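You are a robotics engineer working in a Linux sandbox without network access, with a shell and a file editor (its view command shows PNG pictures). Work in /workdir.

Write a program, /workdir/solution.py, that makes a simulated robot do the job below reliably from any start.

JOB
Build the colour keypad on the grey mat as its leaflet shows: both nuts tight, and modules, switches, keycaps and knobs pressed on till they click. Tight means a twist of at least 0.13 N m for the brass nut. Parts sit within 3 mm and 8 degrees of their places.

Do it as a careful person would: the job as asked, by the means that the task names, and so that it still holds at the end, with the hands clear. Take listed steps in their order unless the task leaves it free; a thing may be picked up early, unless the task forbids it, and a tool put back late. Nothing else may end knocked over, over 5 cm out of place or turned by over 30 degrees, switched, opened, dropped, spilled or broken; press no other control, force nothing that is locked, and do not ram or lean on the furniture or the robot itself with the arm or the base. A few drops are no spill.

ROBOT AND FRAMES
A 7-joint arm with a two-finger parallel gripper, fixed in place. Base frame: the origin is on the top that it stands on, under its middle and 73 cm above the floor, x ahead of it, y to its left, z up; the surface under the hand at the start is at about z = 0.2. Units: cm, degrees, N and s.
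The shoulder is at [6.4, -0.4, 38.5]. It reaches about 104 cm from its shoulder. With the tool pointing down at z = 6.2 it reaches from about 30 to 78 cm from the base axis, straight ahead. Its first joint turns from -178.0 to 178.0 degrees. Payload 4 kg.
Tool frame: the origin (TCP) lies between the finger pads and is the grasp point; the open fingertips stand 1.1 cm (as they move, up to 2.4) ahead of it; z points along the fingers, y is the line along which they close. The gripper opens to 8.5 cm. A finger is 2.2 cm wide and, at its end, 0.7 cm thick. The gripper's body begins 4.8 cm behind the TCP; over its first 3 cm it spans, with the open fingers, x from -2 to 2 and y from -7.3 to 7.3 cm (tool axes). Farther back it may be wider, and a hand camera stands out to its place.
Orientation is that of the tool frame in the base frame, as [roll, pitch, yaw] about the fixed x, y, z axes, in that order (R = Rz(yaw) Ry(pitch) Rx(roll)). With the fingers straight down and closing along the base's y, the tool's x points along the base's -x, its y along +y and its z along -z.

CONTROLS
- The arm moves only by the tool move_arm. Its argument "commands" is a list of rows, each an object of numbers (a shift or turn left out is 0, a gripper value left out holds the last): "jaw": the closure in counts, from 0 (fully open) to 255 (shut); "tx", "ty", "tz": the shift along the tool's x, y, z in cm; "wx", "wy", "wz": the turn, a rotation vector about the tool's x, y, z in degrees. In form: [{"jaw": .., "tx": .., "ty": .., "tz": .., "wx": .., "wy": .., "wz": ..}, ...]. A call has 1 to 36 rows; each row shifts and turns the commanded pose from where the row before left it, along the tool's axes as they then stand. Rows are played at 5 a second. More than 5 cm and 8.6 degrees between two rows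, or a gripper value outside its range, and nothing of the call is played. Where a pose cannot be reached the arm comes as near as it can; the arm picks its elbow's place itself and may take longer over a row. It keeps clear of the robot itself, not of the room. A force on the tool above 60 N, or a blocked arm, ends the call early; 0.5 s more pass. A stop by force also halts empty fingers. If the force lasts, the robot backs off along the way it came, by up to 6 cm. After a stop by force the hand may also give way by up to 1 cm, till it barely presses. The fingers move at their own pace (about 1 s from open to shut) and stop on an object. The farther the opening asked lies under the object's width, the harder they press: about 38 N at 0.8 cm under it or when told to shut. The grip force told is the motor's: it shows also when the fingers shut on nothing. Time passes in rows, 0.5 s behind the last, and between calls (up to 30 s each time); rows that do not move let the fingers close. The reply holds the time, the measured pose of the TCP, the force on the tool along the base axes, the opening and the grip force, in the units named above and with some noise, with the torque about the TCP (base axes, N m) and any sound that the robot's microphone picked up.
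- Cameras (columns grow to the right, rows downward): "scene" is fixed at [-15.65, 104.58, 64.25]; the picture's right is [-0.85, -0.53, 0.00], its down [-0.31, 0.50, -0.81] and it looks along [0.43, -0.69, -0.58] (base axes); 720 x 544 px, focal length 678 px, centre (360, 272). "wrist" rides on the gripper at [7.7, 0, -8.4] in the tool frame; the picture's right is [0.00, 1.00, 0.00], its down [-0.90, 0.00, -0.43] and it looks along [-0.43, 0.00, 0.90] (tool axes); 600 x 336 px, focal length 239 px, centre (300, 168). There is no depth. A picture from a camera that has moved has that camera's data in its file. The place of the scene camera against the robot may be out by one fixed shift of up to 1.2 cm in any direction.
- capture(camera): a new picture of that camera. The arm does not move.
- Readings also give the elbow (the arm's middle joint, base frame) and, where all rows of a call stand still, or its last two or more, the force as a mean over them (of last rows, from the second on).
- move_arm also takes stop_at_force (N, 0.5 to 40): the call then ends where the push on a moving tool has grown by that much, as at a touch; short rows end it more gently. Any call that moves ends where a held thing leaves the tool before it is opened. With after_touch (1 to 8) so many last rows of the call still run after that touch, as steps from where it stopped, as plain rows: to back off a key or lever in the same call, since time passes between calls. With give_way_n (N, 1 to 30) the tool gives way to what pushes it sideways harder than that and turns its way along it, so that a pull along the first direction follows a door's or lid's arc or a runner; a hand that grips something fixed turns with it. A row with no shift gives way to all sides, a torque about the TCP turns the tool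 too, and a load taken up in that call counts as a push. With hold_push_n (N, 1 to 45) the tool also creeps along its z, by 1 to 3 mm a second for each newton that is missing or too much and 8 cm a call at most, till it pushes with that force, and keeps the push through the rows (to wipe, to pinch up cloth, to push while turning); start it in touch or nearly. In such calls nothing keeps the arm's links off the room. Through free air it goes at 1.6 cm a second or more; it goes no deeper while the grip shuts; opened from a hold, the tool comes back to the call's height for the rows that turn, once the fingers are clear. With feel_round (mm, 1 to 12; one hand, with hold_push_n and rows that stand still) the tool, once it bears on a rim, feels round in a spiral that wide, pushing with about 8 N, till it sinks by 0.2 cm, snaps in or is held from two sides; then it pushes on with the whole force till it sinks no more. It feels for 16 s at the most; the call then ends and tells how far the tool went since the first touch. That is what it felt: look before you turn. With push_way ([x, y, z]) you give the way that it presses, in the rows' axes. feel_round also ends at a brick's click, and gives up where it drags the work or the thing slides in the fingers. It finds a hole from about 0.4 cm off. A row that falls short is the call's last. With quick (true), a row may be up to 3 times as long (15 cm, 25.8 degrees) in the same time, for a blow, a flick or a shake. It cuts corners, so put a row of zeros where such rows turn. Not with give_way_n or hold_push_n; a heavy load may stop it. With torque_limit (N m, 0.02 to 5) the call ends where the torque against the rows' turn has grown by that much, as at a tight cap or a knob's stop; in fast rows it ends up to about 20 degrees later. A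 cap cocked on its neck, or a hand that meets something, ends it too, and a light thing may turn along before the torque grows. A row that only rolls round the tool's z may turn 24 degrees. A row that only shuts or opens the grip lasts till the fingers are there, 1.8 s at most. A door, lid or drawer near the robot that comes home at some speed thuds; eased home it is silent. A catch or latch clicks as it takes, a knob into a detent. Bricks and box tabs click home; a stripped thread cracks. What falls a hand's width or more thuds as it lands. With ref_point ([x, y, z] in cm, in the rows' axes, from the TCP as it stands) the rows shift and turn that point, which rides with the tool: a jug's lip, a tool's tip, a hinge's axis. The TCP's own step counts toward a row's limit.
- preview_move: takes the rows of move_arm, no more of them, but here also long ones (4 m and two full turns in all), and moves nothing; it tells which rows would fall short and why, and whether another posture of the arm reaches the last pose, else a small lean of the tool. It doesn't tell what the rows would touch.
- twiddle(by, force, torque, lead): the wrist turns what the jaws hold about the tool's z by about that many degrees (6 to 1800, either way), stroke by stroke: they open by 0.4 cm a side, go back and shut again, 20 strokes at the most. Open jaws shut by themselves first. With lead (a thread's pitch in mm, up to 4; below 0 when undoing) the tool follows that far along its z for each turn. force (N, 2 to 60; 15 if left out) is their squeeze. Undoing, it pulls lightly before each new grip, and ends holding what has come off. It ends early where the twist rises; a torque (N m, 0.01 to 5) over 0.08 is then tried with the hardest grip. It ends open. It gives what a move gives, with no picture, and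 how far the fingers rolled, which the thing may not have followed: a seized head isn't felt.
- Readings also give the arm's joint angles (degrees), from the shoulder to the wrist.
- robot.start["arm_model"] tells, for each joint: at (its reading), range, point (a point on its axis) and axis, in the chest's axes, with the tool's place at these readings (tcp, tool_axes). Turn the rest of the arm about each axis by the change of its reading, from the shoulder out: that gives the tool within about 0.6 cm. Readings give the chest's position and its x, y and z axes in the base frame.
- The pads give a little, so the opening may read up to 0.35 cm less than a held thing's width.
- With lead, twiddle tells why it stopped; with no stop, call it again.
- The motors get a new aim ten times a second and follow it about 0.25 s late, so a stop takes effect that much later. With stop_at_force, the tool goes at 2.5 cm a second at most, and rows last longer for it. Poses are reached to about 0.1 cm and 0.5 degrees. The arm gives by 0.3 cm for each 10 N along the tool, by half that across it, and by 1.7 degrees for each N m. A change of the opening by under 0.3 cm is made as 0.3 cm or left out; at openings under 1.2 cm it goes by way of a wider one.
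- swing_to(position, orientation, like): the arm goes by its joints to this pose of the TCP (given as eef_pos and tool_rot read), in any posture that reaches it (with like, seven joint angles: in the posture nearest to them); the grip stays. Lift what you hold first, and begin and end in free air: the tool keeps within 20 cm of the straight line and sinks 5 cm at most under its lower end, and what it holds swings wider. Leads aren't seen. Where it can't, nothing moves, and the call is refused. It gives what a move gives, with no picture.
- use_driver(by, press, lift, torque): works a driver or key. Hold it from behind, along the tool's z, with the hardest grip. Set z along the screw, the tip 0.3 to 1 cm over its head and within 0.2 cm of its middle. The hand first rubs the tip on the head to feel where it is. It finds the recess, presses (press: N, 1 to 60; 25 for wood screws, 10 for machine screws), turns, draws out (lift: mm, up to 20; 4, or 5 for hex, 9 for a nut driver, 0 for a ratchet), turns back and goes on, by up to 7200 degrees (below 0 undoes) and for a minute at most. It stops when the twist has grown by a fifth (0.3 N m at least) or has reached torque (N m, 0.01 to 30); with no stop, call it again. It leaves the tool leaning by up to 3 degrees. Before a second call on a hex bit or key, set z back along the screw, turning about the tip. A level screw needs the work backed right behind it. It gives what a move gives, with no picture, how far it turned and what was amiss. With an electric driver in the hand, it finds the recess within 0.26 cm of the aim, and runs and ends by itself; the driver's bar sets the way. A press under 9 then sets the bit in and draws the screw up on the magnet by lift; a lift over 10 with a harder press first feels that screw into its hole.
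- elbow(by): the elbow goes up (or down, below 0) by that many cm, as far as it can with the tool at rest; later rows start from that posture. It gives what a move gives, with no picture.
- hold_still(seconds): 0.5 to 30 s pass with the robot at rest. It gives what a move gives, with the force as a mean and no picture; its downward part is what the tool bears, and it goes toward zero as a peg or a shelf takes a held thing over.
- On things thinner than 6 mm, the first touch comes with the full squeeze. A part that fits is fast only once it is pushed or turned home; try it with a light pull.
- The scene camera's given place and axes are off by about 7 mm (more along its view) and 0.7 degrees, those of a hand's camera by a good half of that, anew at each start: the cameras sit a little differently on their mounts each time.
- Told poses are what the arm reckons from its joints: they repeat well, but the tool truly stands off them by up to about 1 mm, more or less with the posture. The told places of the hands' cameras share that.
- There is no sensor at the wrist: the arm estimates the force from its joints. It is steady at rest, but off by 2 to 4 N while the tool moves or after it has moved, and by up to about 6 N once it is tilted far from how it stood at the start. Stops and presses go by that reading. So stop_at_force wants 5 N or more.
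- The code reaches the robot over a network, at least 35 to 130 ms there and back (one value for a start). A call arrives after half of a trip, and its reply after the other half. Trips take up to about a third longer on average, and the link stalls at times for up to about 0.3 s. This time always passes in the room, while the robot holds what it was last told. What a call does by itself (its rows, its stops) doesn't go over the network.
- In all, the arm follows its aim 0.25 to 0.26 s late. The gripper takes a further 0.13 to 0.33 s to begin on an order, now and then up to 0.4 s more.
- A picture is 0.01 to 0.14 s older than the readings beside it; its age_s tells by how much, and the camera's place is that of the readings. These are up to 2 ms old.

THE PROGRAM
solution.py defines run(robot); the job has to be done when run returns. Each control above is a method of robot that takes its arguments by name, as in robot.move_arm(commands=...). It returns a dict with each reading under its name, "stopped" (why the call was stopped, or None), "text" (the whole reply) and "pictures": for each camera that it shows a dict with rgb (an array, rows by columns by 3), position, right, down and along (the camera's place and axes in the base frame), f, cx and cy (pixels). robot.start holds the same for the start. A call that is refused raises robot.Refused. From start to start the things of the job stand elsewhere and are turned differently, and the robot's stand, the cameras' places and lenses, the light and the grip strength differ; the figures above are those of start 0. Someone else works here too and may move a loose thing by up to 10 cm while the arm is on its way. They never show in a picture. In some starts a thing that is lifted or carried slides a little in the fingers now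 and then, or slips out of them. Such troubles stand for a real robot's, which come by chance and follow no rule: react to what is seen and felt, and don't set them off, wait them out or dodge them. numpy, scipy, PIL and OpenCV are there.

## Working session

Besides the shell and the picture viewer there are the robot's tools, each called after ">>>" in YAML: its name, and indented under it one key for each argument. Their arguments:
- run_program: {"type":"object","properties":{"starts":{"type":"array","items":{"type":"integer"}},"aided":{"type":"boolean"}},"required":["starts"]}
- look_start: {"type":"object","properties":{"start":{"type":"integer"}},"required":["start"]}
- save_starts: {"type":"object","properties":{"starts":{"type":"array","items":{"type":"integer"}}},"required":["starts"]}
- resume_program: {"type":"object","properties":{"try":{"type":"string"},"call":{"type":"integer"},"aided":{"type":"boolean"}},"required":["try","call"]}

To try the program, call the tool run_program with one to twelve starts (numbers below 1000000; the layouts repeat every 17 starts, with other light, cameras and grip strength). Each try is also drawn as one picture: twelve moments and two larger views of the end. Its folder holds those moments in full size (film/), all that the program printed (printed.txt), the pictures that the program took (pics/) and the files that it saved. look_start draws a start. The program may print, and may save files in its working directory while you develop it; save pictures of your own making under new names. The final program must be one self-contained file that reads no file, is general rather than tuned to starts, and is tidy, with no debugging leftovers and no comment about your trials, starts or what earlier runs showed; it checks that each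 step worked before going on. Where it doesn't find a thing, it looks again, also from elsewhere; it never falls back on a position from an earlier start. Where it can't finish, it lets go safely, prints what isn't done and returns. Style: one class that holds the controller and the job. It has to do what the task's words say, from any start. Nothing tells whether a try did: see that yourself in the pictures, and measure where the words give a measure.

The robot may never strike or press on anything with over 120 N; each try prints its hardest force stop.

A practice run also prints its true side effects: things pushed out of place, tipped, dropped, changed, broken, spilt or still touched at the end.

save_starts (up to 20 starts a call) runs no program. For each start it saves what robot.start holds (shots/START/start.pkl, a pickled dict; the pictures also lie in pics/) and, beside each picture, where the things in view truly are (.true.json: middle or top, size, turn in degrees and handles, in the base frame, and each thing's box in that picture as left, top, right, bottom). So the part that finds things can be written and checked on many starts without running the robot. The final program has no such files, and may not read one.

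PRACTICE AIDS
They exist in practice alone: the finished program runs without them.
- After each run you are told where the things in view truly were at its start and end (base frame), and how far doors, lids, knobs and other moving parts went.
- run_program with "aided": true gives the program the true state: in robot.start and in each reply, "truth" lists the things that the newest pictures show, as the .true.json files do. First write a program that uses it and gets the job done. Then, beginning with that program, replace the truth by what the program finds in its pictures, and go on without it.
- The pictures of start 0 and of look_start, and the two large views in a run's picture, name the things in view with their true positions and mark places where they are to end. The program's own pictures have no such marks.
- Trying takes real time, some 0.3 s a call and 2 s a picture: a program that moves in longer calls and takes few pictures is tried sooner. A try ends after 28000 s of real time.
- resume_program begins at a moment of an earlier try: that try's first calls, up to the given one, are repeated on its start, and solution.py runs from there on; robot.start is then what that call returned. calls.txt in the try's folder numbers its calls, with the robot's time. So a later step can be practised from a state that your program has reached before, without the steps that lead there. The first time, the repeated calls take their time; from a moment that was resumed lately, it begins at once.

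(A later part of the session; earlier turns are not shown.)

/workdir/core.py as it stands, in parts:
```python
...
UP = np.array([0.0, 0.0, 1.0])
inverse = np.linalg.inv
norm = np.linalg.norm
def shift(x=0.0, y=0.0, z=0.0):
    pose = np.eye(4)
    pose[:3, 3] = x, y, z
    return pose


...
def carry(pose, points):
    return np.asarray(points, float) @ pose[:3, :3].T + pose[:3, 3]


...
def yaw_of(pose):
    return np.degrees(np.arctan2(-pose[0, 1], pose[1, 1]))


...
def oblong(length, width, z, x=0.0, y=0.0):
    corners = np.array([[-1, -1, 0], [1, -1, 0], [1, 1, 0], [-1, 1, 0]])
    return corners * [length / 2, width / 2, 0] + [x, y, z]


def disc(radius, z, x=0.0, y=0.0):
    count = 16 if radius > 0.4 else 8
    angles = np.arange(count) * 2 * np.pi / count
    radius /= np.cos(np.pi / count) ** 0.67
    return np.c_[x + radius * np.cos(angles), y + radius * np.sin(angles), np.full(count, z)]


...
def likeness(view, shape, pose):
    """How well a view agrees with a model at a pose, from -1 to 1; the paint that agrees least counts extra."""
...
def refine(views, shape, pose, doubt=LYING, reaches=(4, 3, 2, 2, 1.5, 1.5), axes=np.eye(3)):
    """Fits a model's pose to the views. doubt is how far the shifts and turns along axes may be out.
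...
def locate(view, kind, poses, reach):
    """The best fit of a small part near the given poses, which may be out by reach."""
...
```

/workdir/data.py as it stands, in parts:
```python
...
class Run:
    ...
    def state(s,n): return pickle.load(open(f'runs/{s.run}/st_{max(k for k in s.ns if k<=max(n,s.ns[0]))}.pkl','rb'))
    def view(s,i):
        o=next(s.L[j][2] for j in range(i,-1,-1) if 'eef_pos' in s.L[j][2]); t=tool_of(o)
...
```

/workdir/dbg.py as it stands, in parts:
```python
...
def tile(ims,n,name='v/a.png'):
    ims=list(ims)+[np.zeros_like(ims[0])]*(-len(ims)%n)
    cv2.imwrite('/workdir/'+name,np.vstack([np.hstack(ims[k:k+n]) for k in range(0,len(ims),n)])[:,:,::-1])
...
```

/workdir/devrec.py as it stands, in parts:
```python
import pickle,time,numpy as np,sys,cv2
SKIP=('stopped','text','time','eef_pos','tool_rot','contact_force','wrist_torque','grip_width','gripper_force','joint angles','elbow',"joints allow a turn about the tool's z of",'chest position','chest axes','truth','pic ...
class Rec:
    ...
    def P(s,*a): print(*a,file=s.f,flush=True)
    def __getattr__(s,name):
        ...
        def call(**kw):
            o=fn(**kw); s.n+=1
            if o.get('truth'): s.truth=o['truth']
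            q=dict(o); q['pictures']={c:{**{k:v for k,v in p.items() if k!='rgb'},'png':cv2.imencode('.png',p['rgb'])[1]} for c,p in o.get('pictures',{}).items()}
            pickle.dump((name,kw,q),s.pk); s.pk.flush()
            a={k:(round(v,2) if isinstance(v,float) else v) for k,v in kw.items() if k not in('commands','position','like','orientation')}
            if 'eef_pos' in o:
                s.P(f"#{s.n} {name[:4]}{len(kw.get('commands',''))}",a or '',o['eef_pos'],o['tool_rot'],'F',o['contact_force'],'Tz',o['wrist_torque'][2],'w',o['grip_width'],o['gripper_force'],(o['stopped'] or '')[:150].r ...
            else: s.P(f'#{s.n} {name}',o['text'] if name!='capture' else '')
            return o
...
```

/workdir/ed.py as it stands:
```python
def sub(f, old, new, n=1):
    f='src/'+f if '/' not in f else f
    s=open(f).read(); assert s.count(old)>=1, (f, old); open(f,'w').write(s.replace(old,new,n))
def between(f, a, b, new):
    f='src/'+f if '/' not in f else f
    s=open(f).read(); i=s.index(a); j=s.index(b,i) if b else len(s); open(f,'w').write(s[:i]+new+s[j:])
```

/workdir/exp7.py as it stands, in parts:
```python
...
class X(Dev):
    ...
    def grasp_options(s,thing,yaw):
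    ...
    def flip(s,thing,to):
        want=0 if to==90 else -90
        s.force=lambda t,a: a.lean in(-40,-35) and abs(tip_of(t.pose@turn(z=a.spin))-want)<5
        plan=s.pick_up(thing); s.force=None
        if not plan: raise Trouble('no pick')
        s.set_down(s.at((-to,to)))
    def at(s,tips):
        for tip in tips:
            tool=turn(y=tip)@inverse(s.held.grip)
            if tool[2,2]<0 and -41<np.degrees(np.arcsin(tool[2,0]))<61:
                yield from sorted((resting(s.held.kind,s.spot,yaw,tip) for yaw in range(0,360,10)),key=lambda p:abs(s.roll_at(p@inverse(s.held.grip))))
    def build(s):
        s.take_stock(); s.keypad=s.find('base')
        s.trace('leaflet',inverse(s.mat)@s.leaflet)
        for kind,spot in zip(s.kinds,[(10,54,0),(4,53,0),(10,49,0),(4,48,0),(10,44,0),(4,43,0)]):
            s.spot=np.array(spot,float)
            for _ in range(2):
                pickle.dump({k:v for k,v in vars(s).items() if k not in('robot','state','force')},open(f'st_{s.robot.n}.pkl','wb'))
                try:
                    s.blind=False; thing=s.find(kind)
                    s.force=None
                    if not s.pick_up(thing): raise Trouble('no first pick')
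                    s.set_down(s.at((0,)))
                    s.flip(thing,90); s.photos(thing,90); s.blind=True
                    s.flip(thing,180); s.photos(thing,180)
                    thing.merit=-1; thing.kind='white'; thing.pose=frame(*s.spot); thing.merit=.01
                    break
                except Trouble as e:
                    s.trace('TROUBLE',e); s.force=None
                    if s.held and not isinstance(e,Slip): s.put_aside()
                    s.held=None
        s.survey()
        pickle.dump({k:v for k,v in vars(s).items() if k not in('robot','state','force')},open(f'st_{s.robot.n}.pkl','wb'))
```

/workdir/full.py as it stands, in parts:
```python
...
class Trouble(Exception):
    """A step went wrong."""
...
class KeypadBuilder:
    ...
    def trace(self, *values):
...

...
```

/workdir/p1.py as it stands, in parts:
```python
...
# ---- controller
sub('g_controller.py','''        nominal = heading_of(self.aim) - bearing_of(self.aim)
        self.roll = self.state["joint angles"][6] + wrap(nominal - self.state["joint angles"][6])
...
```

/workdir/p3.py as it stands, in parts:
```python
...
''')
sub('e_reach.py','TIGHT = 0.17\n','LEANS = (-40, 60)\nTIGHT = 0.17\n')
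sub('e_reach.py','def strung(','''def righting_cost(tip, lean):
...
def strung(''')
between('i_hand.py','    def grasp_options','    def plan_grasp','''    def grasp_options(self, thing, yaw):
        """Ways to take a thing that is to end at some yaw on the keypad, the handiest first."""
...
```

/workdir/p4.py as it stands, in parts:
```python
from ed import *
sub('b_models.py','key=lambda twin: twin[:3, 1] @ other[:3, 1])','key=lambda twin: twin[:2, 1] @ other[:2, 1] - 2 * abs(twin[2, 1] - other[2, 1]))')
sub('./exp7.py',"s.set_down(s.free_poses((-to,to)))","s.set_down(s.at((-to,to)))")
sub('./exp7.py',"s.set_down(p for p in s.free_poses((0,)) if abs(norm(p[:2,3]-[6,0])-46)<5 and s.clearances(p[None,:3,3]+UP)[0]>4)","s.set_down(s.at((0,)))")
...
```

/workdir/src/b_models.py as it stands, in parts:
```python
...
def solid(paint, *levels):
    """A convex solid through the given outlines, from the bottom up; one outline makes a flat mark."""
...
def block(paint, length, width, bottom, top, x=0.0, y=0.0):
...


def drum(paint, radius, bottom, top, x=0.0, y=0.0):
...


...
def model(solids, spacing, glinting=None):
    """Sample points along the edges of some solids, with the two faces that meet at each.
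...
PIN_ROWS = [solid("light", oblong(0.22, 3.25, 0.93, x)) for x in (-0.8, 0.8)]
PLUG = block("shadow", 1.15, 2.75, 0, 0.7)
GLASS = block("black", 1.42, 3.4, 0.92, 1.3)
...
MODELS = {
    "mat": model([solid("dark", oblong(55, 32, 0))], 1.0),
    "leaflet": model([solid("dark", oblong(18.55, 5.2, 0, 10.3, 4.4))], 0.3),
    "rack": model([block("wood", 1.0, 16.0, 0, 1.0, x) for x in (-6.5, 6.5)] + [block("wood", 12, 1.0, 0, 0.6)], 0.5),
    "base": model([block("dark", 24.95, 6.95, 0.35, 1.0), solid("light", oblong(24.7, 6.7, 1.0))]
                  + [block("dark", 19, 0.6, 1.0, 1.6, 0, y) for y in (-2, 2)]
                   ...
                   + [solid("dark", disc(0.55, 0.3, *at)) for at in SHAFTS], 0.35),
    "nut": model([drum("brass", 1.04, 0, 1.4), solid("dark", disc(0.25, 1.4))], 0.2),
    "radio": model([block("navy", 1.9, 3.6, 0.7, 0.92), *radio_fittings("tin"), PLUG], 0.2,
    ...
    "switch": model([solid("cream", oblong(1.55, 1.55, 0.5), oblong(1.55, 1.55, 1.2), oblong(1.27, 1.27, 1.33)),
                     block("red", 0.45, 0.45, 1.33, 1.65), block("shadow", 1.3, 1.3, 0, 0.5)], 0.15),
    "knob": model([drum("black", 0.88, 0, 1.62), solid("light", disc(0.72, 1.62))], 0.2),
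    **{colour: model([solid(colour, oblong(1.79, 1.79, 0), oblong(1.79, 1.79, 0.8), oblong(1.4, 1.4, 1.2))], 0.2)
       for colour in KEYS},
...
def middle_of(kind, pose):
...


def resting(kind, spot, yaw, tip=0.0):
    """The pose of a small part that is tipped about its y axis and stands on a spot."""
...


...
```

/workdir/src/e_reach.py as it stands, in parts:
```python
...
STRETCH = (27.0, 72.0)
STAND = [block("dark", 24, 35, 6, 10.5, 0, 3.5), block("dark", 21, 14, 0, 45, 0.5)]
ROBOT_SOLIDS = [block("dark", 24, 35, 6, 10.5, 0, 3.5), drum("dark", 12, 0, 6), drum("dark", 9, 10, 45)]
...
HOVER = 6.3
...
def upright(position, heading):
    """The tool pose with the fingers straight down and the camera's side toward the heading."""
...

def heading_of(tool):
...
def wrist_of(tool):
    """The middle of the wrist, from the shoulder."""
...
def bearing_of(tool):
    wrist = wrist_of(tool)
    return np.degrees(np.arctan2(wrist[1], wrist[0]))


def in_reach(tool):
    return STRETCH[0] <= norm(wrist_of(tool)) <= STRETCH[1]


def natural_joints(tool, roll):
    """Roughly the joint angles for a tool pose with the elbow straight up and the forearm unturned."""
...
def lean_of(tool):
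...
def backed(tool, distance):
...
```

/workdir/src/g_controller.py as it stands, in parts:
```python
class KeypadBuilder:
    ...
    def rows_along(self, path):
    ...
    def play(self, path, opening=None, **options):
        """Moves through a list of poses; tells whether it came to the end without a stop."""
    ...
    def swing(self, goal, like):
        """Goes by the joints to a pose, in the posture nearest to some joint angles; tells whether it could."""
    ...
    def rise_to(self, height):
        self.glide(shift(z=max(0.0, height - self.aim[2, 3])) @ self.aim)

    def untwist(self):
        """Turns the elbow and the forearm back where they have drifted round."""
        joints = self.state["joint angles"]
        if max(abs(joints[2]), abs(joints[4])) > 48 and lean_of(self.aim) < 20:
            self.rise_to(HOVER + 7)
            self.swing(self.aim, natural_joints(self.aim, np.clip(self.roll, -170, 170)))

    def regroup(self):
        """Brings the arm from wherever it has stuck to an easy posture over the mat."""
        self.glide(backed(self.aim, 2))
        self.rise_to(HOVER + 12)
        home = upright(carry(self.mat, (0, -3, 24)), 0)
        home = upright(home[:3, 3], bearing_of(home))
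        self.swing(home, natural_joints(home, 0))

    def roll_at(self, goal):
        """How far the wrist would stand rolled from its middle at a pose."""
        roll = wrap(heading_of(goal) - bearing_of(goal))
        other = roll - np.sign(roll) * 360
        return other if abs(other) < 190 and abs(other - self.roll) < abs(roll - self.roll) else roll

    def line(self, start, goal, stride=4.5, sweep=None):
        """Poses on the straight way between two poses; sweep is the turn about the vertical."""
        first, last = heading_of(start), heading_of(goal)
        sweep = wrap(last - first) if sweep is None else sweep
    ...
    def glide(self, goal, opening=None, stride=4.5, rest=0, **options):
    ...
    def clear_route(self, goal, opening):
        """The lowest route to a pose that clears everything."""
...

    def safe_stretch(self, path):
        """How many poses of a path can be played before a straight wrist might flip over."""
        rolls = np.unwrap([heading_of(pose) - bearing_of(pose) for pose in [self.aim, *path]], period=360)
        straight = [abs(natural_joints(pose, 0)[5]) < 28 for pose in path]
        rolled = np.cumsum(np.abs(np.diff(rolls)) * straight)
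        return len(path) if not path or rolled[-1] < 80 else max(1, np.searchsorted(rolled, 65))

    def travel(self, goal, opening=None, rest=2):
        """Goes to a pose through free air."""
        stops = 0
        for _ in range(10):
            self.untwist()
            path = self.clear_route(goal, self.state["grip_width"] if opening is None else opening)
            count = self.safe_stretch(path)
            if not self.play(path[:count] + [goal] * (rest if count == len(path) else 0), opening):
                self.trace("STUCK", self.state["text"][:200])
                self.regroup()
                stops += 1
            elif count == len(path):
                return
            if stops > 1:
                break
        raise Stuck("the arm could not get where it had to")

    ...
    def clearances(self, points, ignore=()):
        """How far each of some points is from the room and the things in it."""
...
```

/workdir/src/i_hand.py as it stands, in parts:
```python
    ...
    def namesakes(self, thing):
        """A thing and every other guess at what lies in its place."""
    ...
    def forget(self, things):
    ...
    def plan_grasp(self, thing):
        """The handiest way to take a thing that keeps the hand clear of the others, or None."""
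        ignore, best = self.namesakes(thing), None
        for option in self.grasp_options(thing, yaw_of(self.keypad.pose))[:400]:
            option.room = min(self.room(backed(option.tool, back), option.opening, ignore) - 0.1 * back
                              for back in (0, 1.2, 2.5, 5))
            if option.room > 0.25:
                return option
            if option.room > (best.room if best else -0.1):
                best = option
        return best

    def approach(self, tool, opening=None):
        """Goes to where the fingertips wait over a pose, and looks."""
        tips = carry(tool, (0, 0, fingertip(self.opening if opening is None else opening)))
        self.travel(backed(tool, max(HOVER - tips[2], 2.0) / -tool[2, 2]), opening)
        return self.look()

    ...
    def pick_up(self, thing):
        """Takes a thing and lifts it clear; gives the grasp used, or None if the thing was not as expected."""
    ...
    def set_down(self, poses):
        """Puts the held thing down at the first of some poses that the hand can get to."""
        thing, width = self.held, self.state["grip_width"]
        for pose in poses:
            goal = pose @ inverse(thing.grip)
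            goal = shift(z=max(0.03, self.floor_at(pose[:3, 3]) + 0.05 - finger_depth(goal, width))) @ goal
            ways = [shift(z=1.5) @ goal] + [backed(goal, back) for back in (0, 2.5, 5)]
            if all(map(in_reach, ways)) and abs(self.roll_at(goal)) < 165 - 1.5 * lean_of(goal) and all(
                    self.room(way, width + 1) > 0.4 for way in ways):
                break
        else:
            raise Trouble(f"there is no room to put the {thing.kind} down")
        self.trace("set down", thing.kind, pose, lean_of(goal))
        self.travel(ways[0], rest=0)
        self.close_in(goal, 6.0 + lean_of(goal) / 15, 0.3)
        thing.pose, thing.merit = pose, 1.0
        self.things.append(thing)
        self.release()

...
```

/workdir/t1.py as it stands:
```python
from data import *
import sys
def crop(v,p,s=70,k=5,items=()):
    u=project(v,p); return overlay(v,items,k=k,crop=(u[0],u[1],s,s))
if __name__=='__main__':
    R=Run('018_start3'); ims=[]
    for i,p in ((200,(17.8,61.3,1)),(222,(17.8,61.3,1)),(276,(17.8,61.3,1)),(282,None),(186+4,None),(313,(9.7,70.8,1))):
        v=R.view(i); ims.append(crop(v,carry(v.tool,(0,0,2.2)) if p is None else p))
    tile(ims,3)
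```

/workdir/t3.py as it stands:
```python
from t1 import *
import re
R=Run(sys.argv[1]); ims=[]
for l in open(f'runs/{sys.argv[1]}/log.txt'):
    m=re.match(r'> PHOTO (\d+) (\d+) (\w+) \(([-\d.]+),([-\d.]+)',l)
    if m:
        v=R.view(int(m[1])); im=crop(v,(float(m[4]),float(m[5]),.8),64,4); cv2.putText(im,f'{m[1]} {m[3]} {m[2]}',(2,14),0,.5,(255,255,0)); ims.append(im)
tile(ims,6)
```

View /workdir/v/a.png

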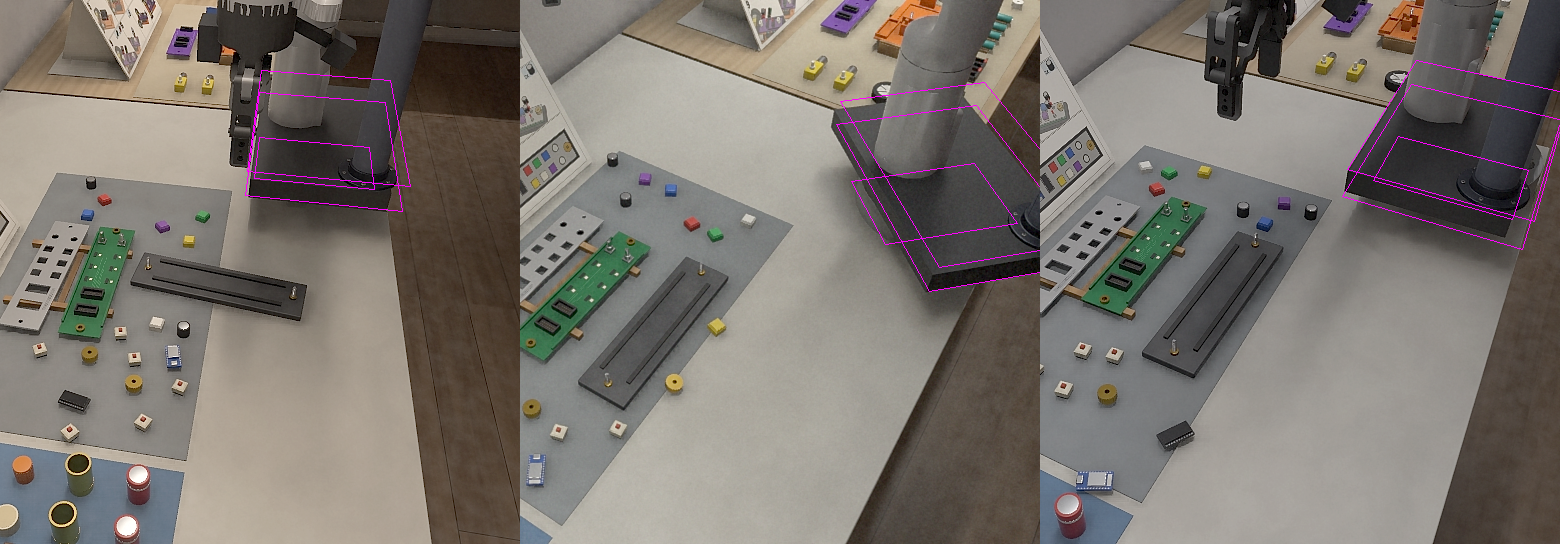

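```bash
cd /workdir && cat > p5.py <<'E'
from ed import *
sub('e_reach.py','block("dark", 21, 14, 0, 45, 0.5)]','block("dark", 21, 14, 0, 45, 0.5),\n         block("dark", 14, 14, 10, 90, -5.5, 17)]')
sub('e_reach.py','    return STRETCH[0] <= norm(wrist_of(tool)) <= STRETCH[1]','    wrist = wrist_of(tool)\n    return STRETCH[0] <= norm(wrist) <= STRETCH[1] and norm(wrist[:2]) > 22')
sub('g_controller.py','20 ** 2','22 ** 2')
between('g_controller.py','    def untwist','    def roll_at','''    def untwist(self):
        """Turns the elbow and the forearm back where they have drifted round."""
        joints = self.state["joint angles"]
        if max(abs(joints[2]), abs(joints[4])) > 48 and lean_of(self.aim) < 20 and self.rise_to(HOVER + 7):
            self.swing(self.aim, natural_joints(self.aim, np.clip(self.roll, -170, 170)))

    def regroup(self):
        """Brings the arm from wherever it has stuck to an easy posture over the mat."""
        home = upright(carry(self.mat, (0, -3, 24)), 0)
        home = upright(home[:3, 3], bearing_of(home))
        for _ in range(4):
            if self.rise_to(HOVER + 14):
                self.swing(home, natural_joints(home, 0))
                return
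            self.play(self.line(self.aim, upright(home[:3, 3], heading_of(self.aim)))[:2])

    def can_follow(self, path):
        """Whether the arm says that it can go along a path."""
        path = [path[index] for index in np.linspace(0, len(path) - 1, min(len(path), 36)).astype(int)]
        reply = self.robot.preview_move(commands=self.rows_along(path))
        self.trace("preview", {k: v for k, v in reply.items() if k not in ("truth", "text")}, reply["text"][:300])
        return "short by" not in reply["text"]

''')
sub('g_controller.py','''        self.glide(shift(z=max(0.0, height - self.aim[2, 3])) @ self.aim)''','''        return self.aim[2, 3] >= height or self.glide(shift(z=height - self.aim[2, 3]) @ self.aim)''')
sub('g_controller.py','''    def safe_stretch''','''    def can_reach(self, tool):
        """Whether a pose can be come at and left along the fingers; only a far lean puts that in doubt."""
        if lean_of(tool) < 22:
            return True
        self.untwist()
        return self.can_follow(self.clear_route(backed(tool, 6), self.opening) + [backed(tool, 3), tool])

    def safe_stretch''')
between('i_hand.py','        ignore, best = ','    def approach','''        ignore, tight = self.namesakes(thing), []
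        for option in self.grasp_options(thing, yaw_of(self.keypad.pose))[:400]:
            option.room = min(self.room(backed(option.tool, back), option.opening, ignore) - 0.1 * back
                              for back in (0, 1.2, 2.5, 5))
            if option.room > 0.25 and self.can_reach(option.tool):
                return option
            if -0.1 < option.room <= 0.25:
                tight.append(option)
        tight.sort(key=lambda option: -option.room)
        return next((option for option in tight if self.can_reach(option.tool)), None)

''')
sub('i_hand.py','''self.room(way, width + 1) > 0.4 for way in ways):''','''self.room(way, width + 1) > 0.4 for way in ways) and self.can_reach(goal):''')
between('./exp7.py','                yield from','    def build','''                spots=carry(s.mat,[(u,v,-.2) for u in range(-26,10,2) for v in (-20,-22,-24,-26,-28)])
                room=s.clearances(spots+UP); cost=abs(norm(spots[:,:2]-[6,0],axis=1)-(46 if abs(tip)<170 else 56))+10*(5-room).clip(0)
                for spot in spots[np.argsort(cost)][:40]:
                    s.spot=spot
                    yield from sorted((resting(s.held.kind,spot,yaw,tip) for yaw in range(0,360,10)),key=lambda p:abs(s.roll_at(p@inverse(s.held.grip))))[:12]
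''')
sub('./exp7.py','a.lean in(-40,-35)','a.lean in(-40,-35,-30)')
sub('./exp7.py','if not s.pick_up(thing): raise Trouble(\'no first pick\')','if not s.pick_up(thing): s.forget([thing]); raise Trouble(\'no first pick\')')
sub('./devrec.py',"""else: s.P(f'#{s.n} {name}',o['text'] if name!='capture' else '')""","""else: s.P(f'#{s.n} {name}')""")
sub('./devrec.py',"'truth','pictures','arm_model')","'truth','pictures','arm_model','stops so far')")
sub('g_controller.py','self.state["text"][:200]','')
sub('g_controller.py','self.trace("STUCK", )','self.trace("STUCK")')
E
python p5.py; ./build.sh; grep -n "> grasp red" -A8 runs/021_start7/log.txt | cut -c1-200 | head -12
```

```text
291:> grasp red (38.99,25.64,0.20 y56.9 t0.0) 0.80 0.80 0 0 0.95
292-#208 move1  [38.97, 25.62, 5.02] [-180.0, 0.2, 56.7] F [-1.6, 0.2, -0.2] Tz 0.25 w 3.15 0.0  {'stops so far': '1, the hardest at 69 N'} j [37, 50, -1, 112, 3, 18, 17] t412.9 r256
293-#209 move6 {'stop_at_force': 9.0} [38.94, 25.57, 2.8] [-180.0, 0.2, 56.7] F [0.6, 4.1, 1.2] Tz 0.04 w 3.15 0.0  {'stops so far': '1, the hardest at 69 N'} j [37, 53, -1, 112, 3, 16, 16] t414.7 r25
294-#210 move1  [38.94, 25.57, 2.8] [-180.0, 0.2, 56.7] F [0.7, 4.0, 1.1] Tz 0.04 w 0.0 20.6  {'stops so far': '1, the hardest at 69 N'} j [37, 53, -1, 112, 3, 16, 16] t416.1 r257
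295-#211 move1  [38.94, 25.57, 2.79] [-180.0, 0.2, 56.7] F [0.7, 3.9, 1.1] Tz 0.04 w 3.19 0.0  {'stops so far': '1, the hardest at 69 N'} j [37, 53, -1, 112, 3, 16, 16] t417.5 r258
296-#212 move2  [38.89, 25.6, 8.67] [180.0, -0.1, 56.2] F [0.5, 2.7, 0.7] Tz -0.11 w 3.19 0.1  {'stops so far': '1, the hardest at 69 N'} j [37, 44, -1, 113, 3, 23, 16] t418.5 r258
297-> TROUBLE no first pick
298-#213 move3  [38.97, 25.63, 8.65] [-180.0, 0.0, 56.7] F [0.6, 1.7, 1.2] Tz -0.16 w 3.19 0.0  {'stops so far': '1, the hardest at 69 N'} j [37, 44, -2, 112, 3, 23, 16] t419.7 r259
299-#214 capture 
```

>>> run_program:
  starts: [4]
  aided: true

```text
start 4: the program ran to its end; ended at 650 s after 351 calls; force stops 0; side effects: none; picture: runs/022_start4/film.png
truly, at the start (base frame, cm): keypad base middle [45.3, 15.5, 1.9], turned -135.0 degrees; keypad board middle [53.9, 7.6, 2.4], turned -136.0 degrees; switch plate middle [59.7, 1.1, 1.4], turned -135.0 degrees; brass nut middle [62.4, 24.5, 0.9], turned 162.0 degrees; brass nut middle [45.1, 24.5, 0.8], turned 53.0 degrees; radio module middle [62.6, 32.5, 0.9], turned -10.0 degrees; screen module middle [74.8, 18.3, 0.9], turned -40.0 degrees; key switch middle [67.7, 19.5, 1.1], turned 75.0 degrees; key switch middle [59.5, 28.3, 1.1], turned 151.0 degrees; key switch middle [69.7, 24.1, 1.1], turned 129.0 degrees; key switch middle [52.8, 29.3, 1.1], turned 143.0 degrees; key switch middle [72.9, 12.4, 1.1], turned -34.0 degrees; key switch middle [65.5, 16.4, 1.1], turned 115.0 degrees; red keycap middle [36.6, -2.6, 0.8], turned -67.0 degrees; green keycap middle [33.7, 0.3, 0.8], turned -166.0 degrees; blue keycap middle [38.1, -10.4, 0.8], turned -105.0 degrees
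truly, at the end (base frame, cm): 
done 0 slips []
```

```bash
cd /workdir; grep '^>' runs/022_start4/log.txt | grep -v "PHOTO\|preview" | cut -c1-150;  grep PHOTO runs/022_start4/log.txt | awk 'NR%2' | cut -c1-200; grep preview runs/022_start4/log.txt | grep '^>' | cut -c1-330 | sort | uniq -c | sort -rn | head -6; python t3.py 022_start4
```

```text
> leaflet (1.56,18.17,-0.20 y-0.2 t60.0)
> grasp nut (62.24,24.38,0.20 y9.1 t0.0) 0.74 1.01 0 0 1.05
> set down nut (39.61,32.39,-0.00 y40.0 t0.0) 0.10
> grasp nut (39.60,32.37,-0.00 y32.6 t0.0) 0.40 0.97 -40 0 5.65
> set down nut (39.85,33.04,1.05 y70.0 t90.0) 50.00
> grasp nut (39.85,33.04,1.05 y70.0 t90.0) 0.40 1.00 -40 0 8.40
> set down nut (46.69,39.45,1.40 y40.0 t180.0) 50.00
> grasp radio (62.51,32.40,0.20 y-10.3 t0.0) 0.70 0.77 0 0 0.90
> set down radio (39.61,32.39,-0.00 y40.0 t0.0) 0.10
> grasp radio (39.77,32.56,-0.00 y32.9 t0.0) 0.42 0.85 -40 0 2.31
> set down radio (39.83,32.97,0.95 y70.0 t90.0) 50.10
> grasp radio (39.83,32.97,0.95 y70.0 t90.0) 0.42 1.00 -40 0 3.27
> set down radio (52.34,36.62,1.24 y40.0 t180.0) 49.90
> grasp screen (74.75,18.26,0.20 y140.1 t0.0) 0.72 0.48 0 0 1.76
> set down screen (39.61,32.39,-0.00 y-140.0 t0.0) 0.10
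> grasp screen (39.65,32.38,-0.00 y-139.3 t0.0) 0.72 1.24 -40 0 1.25
> set down screen (39.84,33.00,0.95 y-110.0 t90.0) 50.20
> grasp screen (39.84,33.00,0.95 y-110.0 t90.0) 0.72 1.00 -40 0 3.27
> set down screen (46.69,30.97,1.30 y-160.0 t180.0) 50.00
> grasp switch (69.72,23.97,0.20 y39.2 t0.0) 0.68 1.93 0 0 2.22
> set down switch (39.61,32.39,-0.00 y40.0 t0.0) 0.10
> grasp switch (39.66,32.37,-0.00 y39.5 t0.0) 0.52 1.14 -40 0 1.30
> set down switch (39.90,33.16,0.77 y70.0 t90.0) 50.20
> grasp switch (39.90,33.16,0.77 y70.0 t90.0) 0.52 1.00 -40 0 2.07
> set down switch (41.03,36.63,1.65 y30.0 t180.0) 50.00
> grasp red (36.51,-2.64,0.20 y22.8 t0.0) 0.81 1.35 0 0 0.40
> set down red (39.61,29.56,-0.00 y40.0 t0.0) 0.10
> grasp red (39.60,29.53,-0.00 y39.5 t0.0) 0.63 1.18 -40 0 0.54
> set down red (40.20,29.66,0.89 y10.0 t90.0) 50.00
> grasp red (40.20,29.66,0.89 y10.0 t90.0) 0.63 1.00 -40 0 0.39
> set down red (49.52,45.11,1.20 y50.0 t180.0) 49.80
> grasp knob (45.75,-19.17,0.20 y6.7 t0.0) 0.79 1.01 0 0 1.33
> set down knob (39.61,29.56,-0.00 y40.0 t0.0) 0.20
> grasp knob (39.62,29.60,-0.00 y41.2 t0.0) 0.49 0.85 -40 0 0.54
> set down knob (40.41,29.70,0.89 y10.0 t90.0) 49.90
> grasp knob (40.41,29.70,0.89 y10.0 t90.0) 0.49 1.00 -40 0 0.39
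> set down knob (39.61,29.56,1.62 y10.0 t180.0) 49.80
> PHOTO 55 90 nut (39.85,33.04,1.05 y70.0 t90.0) [([39.4, 32.4, 1.1], 160.0, 90, [-0.4, 2.5]), ([45.1, 24.5, 0.8], 53.0, 11, [-0.1, 1.7])]
> PHOTO 77 180 nut (46.69,39.45,1.40 y40.0 t180.0) [([46.7, 39.6, 1.1], 84.0, 180, [0.4, 1.8]), ([45.1, 24.5, 0.8], 53.0, 11, [-0.1, 1.7])]
> PHOTO 106 90 radio (39.83,32.97,0.95 y70.0 t90.0) [([62.6, 32.5, 0.9], -10.0, 0, [0.2, 1.5])]
> PHOTO 128 180 radio (52.34,36.62,1.24 y40.0 t180.0) [([62.6, 32.5, 0.9], -10.0, 0, [0.2, 1.5])]
> PHOTO 156 90 screen (39.84,33.00,0.95 y-110.0 t90.0) [([74.8, 18.3, 0.9], -40.0, 0, [0.2, 1.5])]
> PHOTO 178 180 screen (46.69,30.97,1.30 y-160.0 t180.0) [([74.8, 18.3, 0.9], -40.0, 0, [0.2, 1.5])]
> PHOTO 207 90 switch (39.90,33.16,0.77 y70.0 t90.0) [([59.7, 1.1, 1.4], -135.0, 0, [1.2, 1.5])]
> PHOTO 229 180 switch (41.03,36.63,1.65 y30.0 t180.0) [([59.7, 1.1, 1.4], -135.0, 0, [1.2, 1.5])]
> PHOTO 258 90 red (40.20,29.66,0.89 y10.0 t90.0) [([36.6, -2.6, 0.8], -67.0, 0, [0.2, 1.4])]
> PHOTO 276 180 red (49.52,45.11,1.20 y50.0 t180.0) [([36.6, -2.6, 0.8], -67.0, 0, [0.2, 1.4])]
> PHOTO 305 90 knob (40.41,29.70,0.89 y10.0 t90.0) []
> PHOTO 323 180 knob (39.61,29.56,1.62 y10.0 t180.0) []
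     24 > preview {'stopped': None, 'every row is in reach': '', 'pictures': {}} every row is in reach
```

View /workdir/v/a.png

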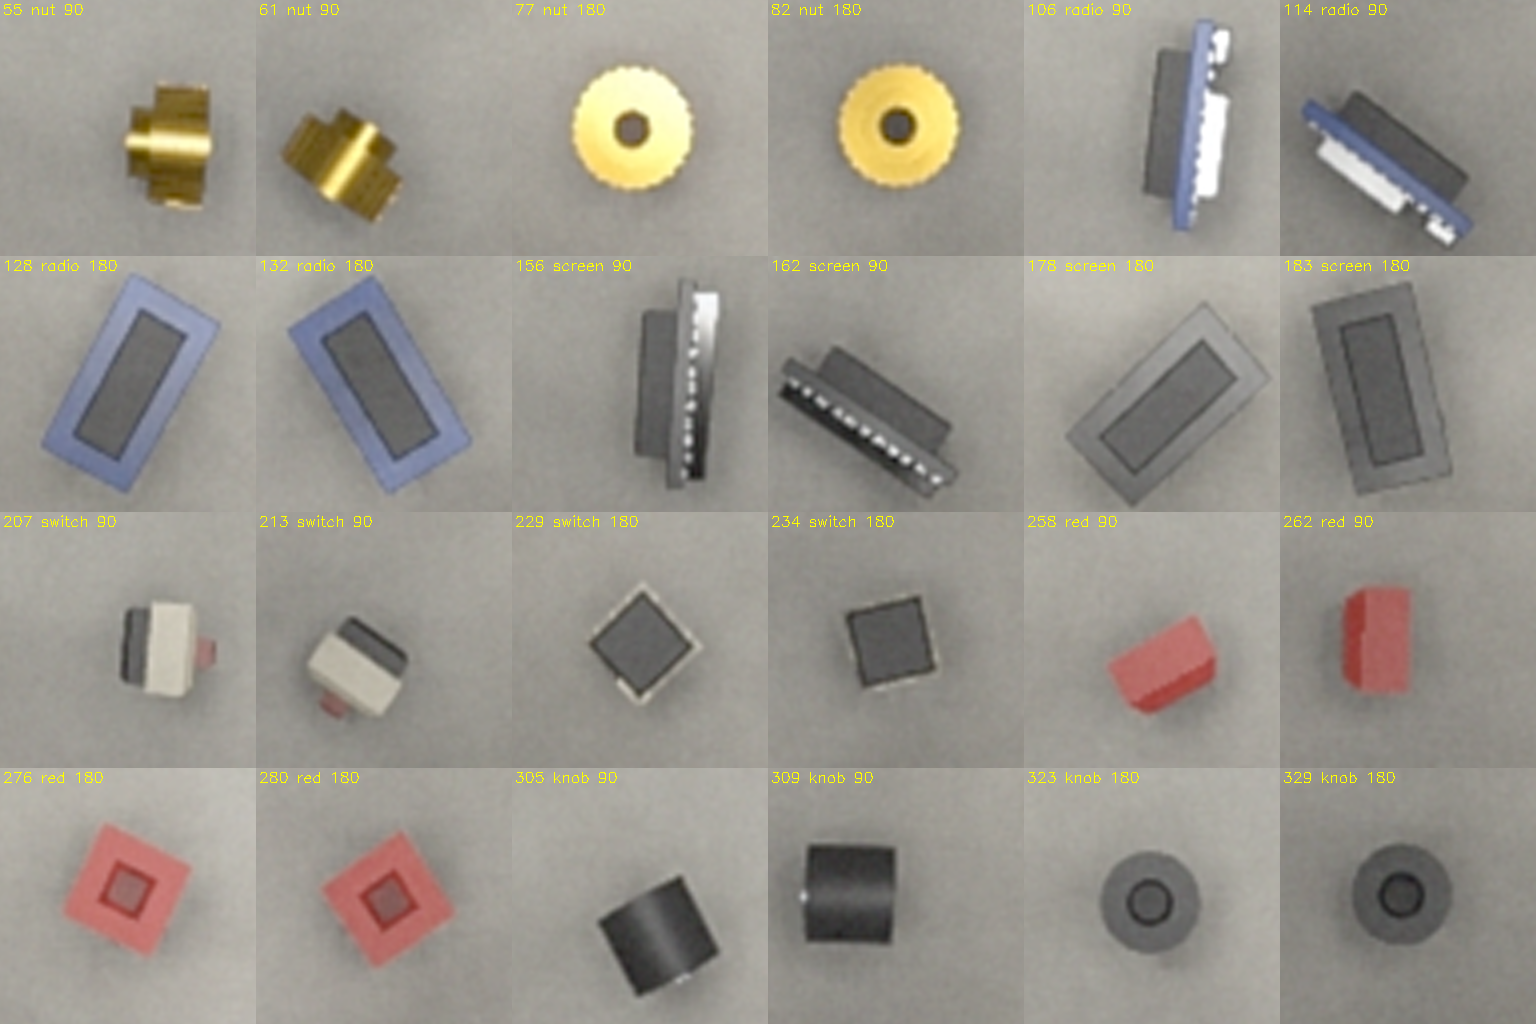

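```bash
cd /workdir
cat > p6.py <<'E'
from ed import *
sub('b_models.py','PLUG = block("shadow", 1.15, 2.75, 0, 0.7)','PLUG = block("shadow", 0.9, 2.5, 0, 0.7)')
sub('b_models.py','model([drum("brass", 1.04, 0, 1.4), solid("dark", disc(0.25, 1.4))], 0.2)','''model([drum("brass", 1.04, 0.4, 1.4), solid("dark", disc(0.25, 1.4)),
                  drum("brass", 0.6, 0, 0.4), solid("dark", disc(0.29, 0))], 0.2)''')
sub('b_models.py','block("shadow", 1.3, 1.3, 0, 0.5)','block("shadow", 1.38, 1.38, 0, 0.5)')
sub('b_models.py','solid("light", disc(0.72, 1.62))], 0.2)','solid("light", disc(0.72, 1.62)), solid("shadow", disc(0.4, 0))], 0.2)')
sub('b_models.py','oblong(1.4, 1.4, 1.2))], 0.2)','oblong(1.4, 1.4, 1.2)),\n                      solid("shadow", oblong(0.76, 0.76, 0))], 0.2)')
E
python p6.py; ./build.sh; cat > t4.py <<'E'
from t1 import *
import re
R=Run('022_start4'); ims=[]; P=[]
for l in open('runs/022_start4/log.txt'):
    m=re.match(r'> PHOTO (\d+) (\d+) (\w+) \(([-\d.]+),([-\d.]+),([-\d.]+) y([-\d.]+)',l)
    if m: P.append((int(m[1]),int(m[2]),m[3],np.array([float(m[4]),float(m[5]),0]),float(m[7])))
if __name__=='__main__':
  for a,b in zip(P[::2],P[1::2]):
    V=[R.view(a[0]),R.view(b[0])]; kind=a[2]
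    t=locate(V[0],kind,[resting(kind,a[3],y,a[1]) for y in range(0,360,10)],1.5)
    f=refine(V,MODELS[kind],t.pose); g=refine(V,MODELS[kind],f.pose,(9,9,.3,15,15,90))
    print(kind,a[1],pp(f.pose),[round(likeness(v,MODELS[kind],f.pose),2) for v in V],pp(g.pose),[round(likeness(v,MODELS[kind],g.pose),2) for v in V])
    ims+=[crop(v,middle_of(kind,f.pose),64,4,[(kind,f.pose)]) for v in V]
  tile(ims,6)
E
python t4.py
```

```text
nut 90 (39.59,33.02,1.05 y-110.6 t90.0) [np.float64(0.39), np.float64(0.4)] (39.59,33.03,0.72 y-110.9 t90.8) [np.float64(0.18), np.float64(0.21)]
nut 180 (46.62,39.58,1.40 y19.2 t180.0) [np.float64(0.26), np.float64(0.46)] (46.67,39.56,2.22 y24.3 t171.0) [np.float64(0.39), np.float64(0.54)]
radio 90 (39.95,32.94,0.95 y-113.1 t90.0) [np.float64(0.37), np.float64(0.31)] (39.98,32.96,0.97 y-112.6 t91.9) [np.float64(0.26), np.float64(0.21)]
radio 180 (52.30,36.57,1.24 y39.7 t180.0) [np.float64(0.72), np.float64(0.73)] (52.29,36.59,1.61 y39.6 t178.4) [np.float64(0.73), np.float64(0.74)]
screen 90 (39.61,32.35,0.95 y69.8 t90.0) [np.float64(0.21), np.float64(0.19)] (39.71,32.42,0.91 y70.3 t74.9) [np.float64(0.09), np.float64(0.03)]
screen 180 (46.23,30.81,1.30 y20.4 t180.0) [np.float64(0.42), np.float64(0.61)] (46.17,30.82,1.56 y20.4 t174.6) [np.float64(0.53), np.float64(0.67)]
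switch 90 (39.84,33.26,0.77 y-110.7 t90.0) [np.float64(0.61), np.float64(0.6)] (39.84,33.27,0.74 y-111.1 t91.8) [np.float64(0.71), np.float64(0.7)]
switch 180 (40.95,36.58,1.65 y30.0 t180.0) [0.0, 0.0] (40.93,36.58,1.41 y29.8 t173.5) [np.float64(0.13), 0.0]
red 90 (40.22,29.65,0.89 y-168.9 t90.0) [np.float64(0.77), np.float64(0.77)] (40.26,29.61,0.50 y-172.1 t92.2) [np.float64(0.55), np.float64(0.57)]
red 180 (49.62,45.07,1.20 y50.3 t180.0) [np.float64(0.79), np.float64(0.8)] (49.62,45.07,1.23 y50.4 t178.1) [np.float64(0.79), np.float64(0.8)]
knob 90 (40.37,29.70,0.89 y-170.6 t90.0) [0.0, 0.0] (40.40,29.70,0.47 y-170.7 t92.1) [0.0, 0.0]
knob 180 (39.50,29.57,1.62 y40.0 t180.0) [np.float64(0.75), np.float64(0.79)] (39.50,29.57,1.70 y39.7 t179.5) [np.float64(0.76), np.float64(0.79)]
```

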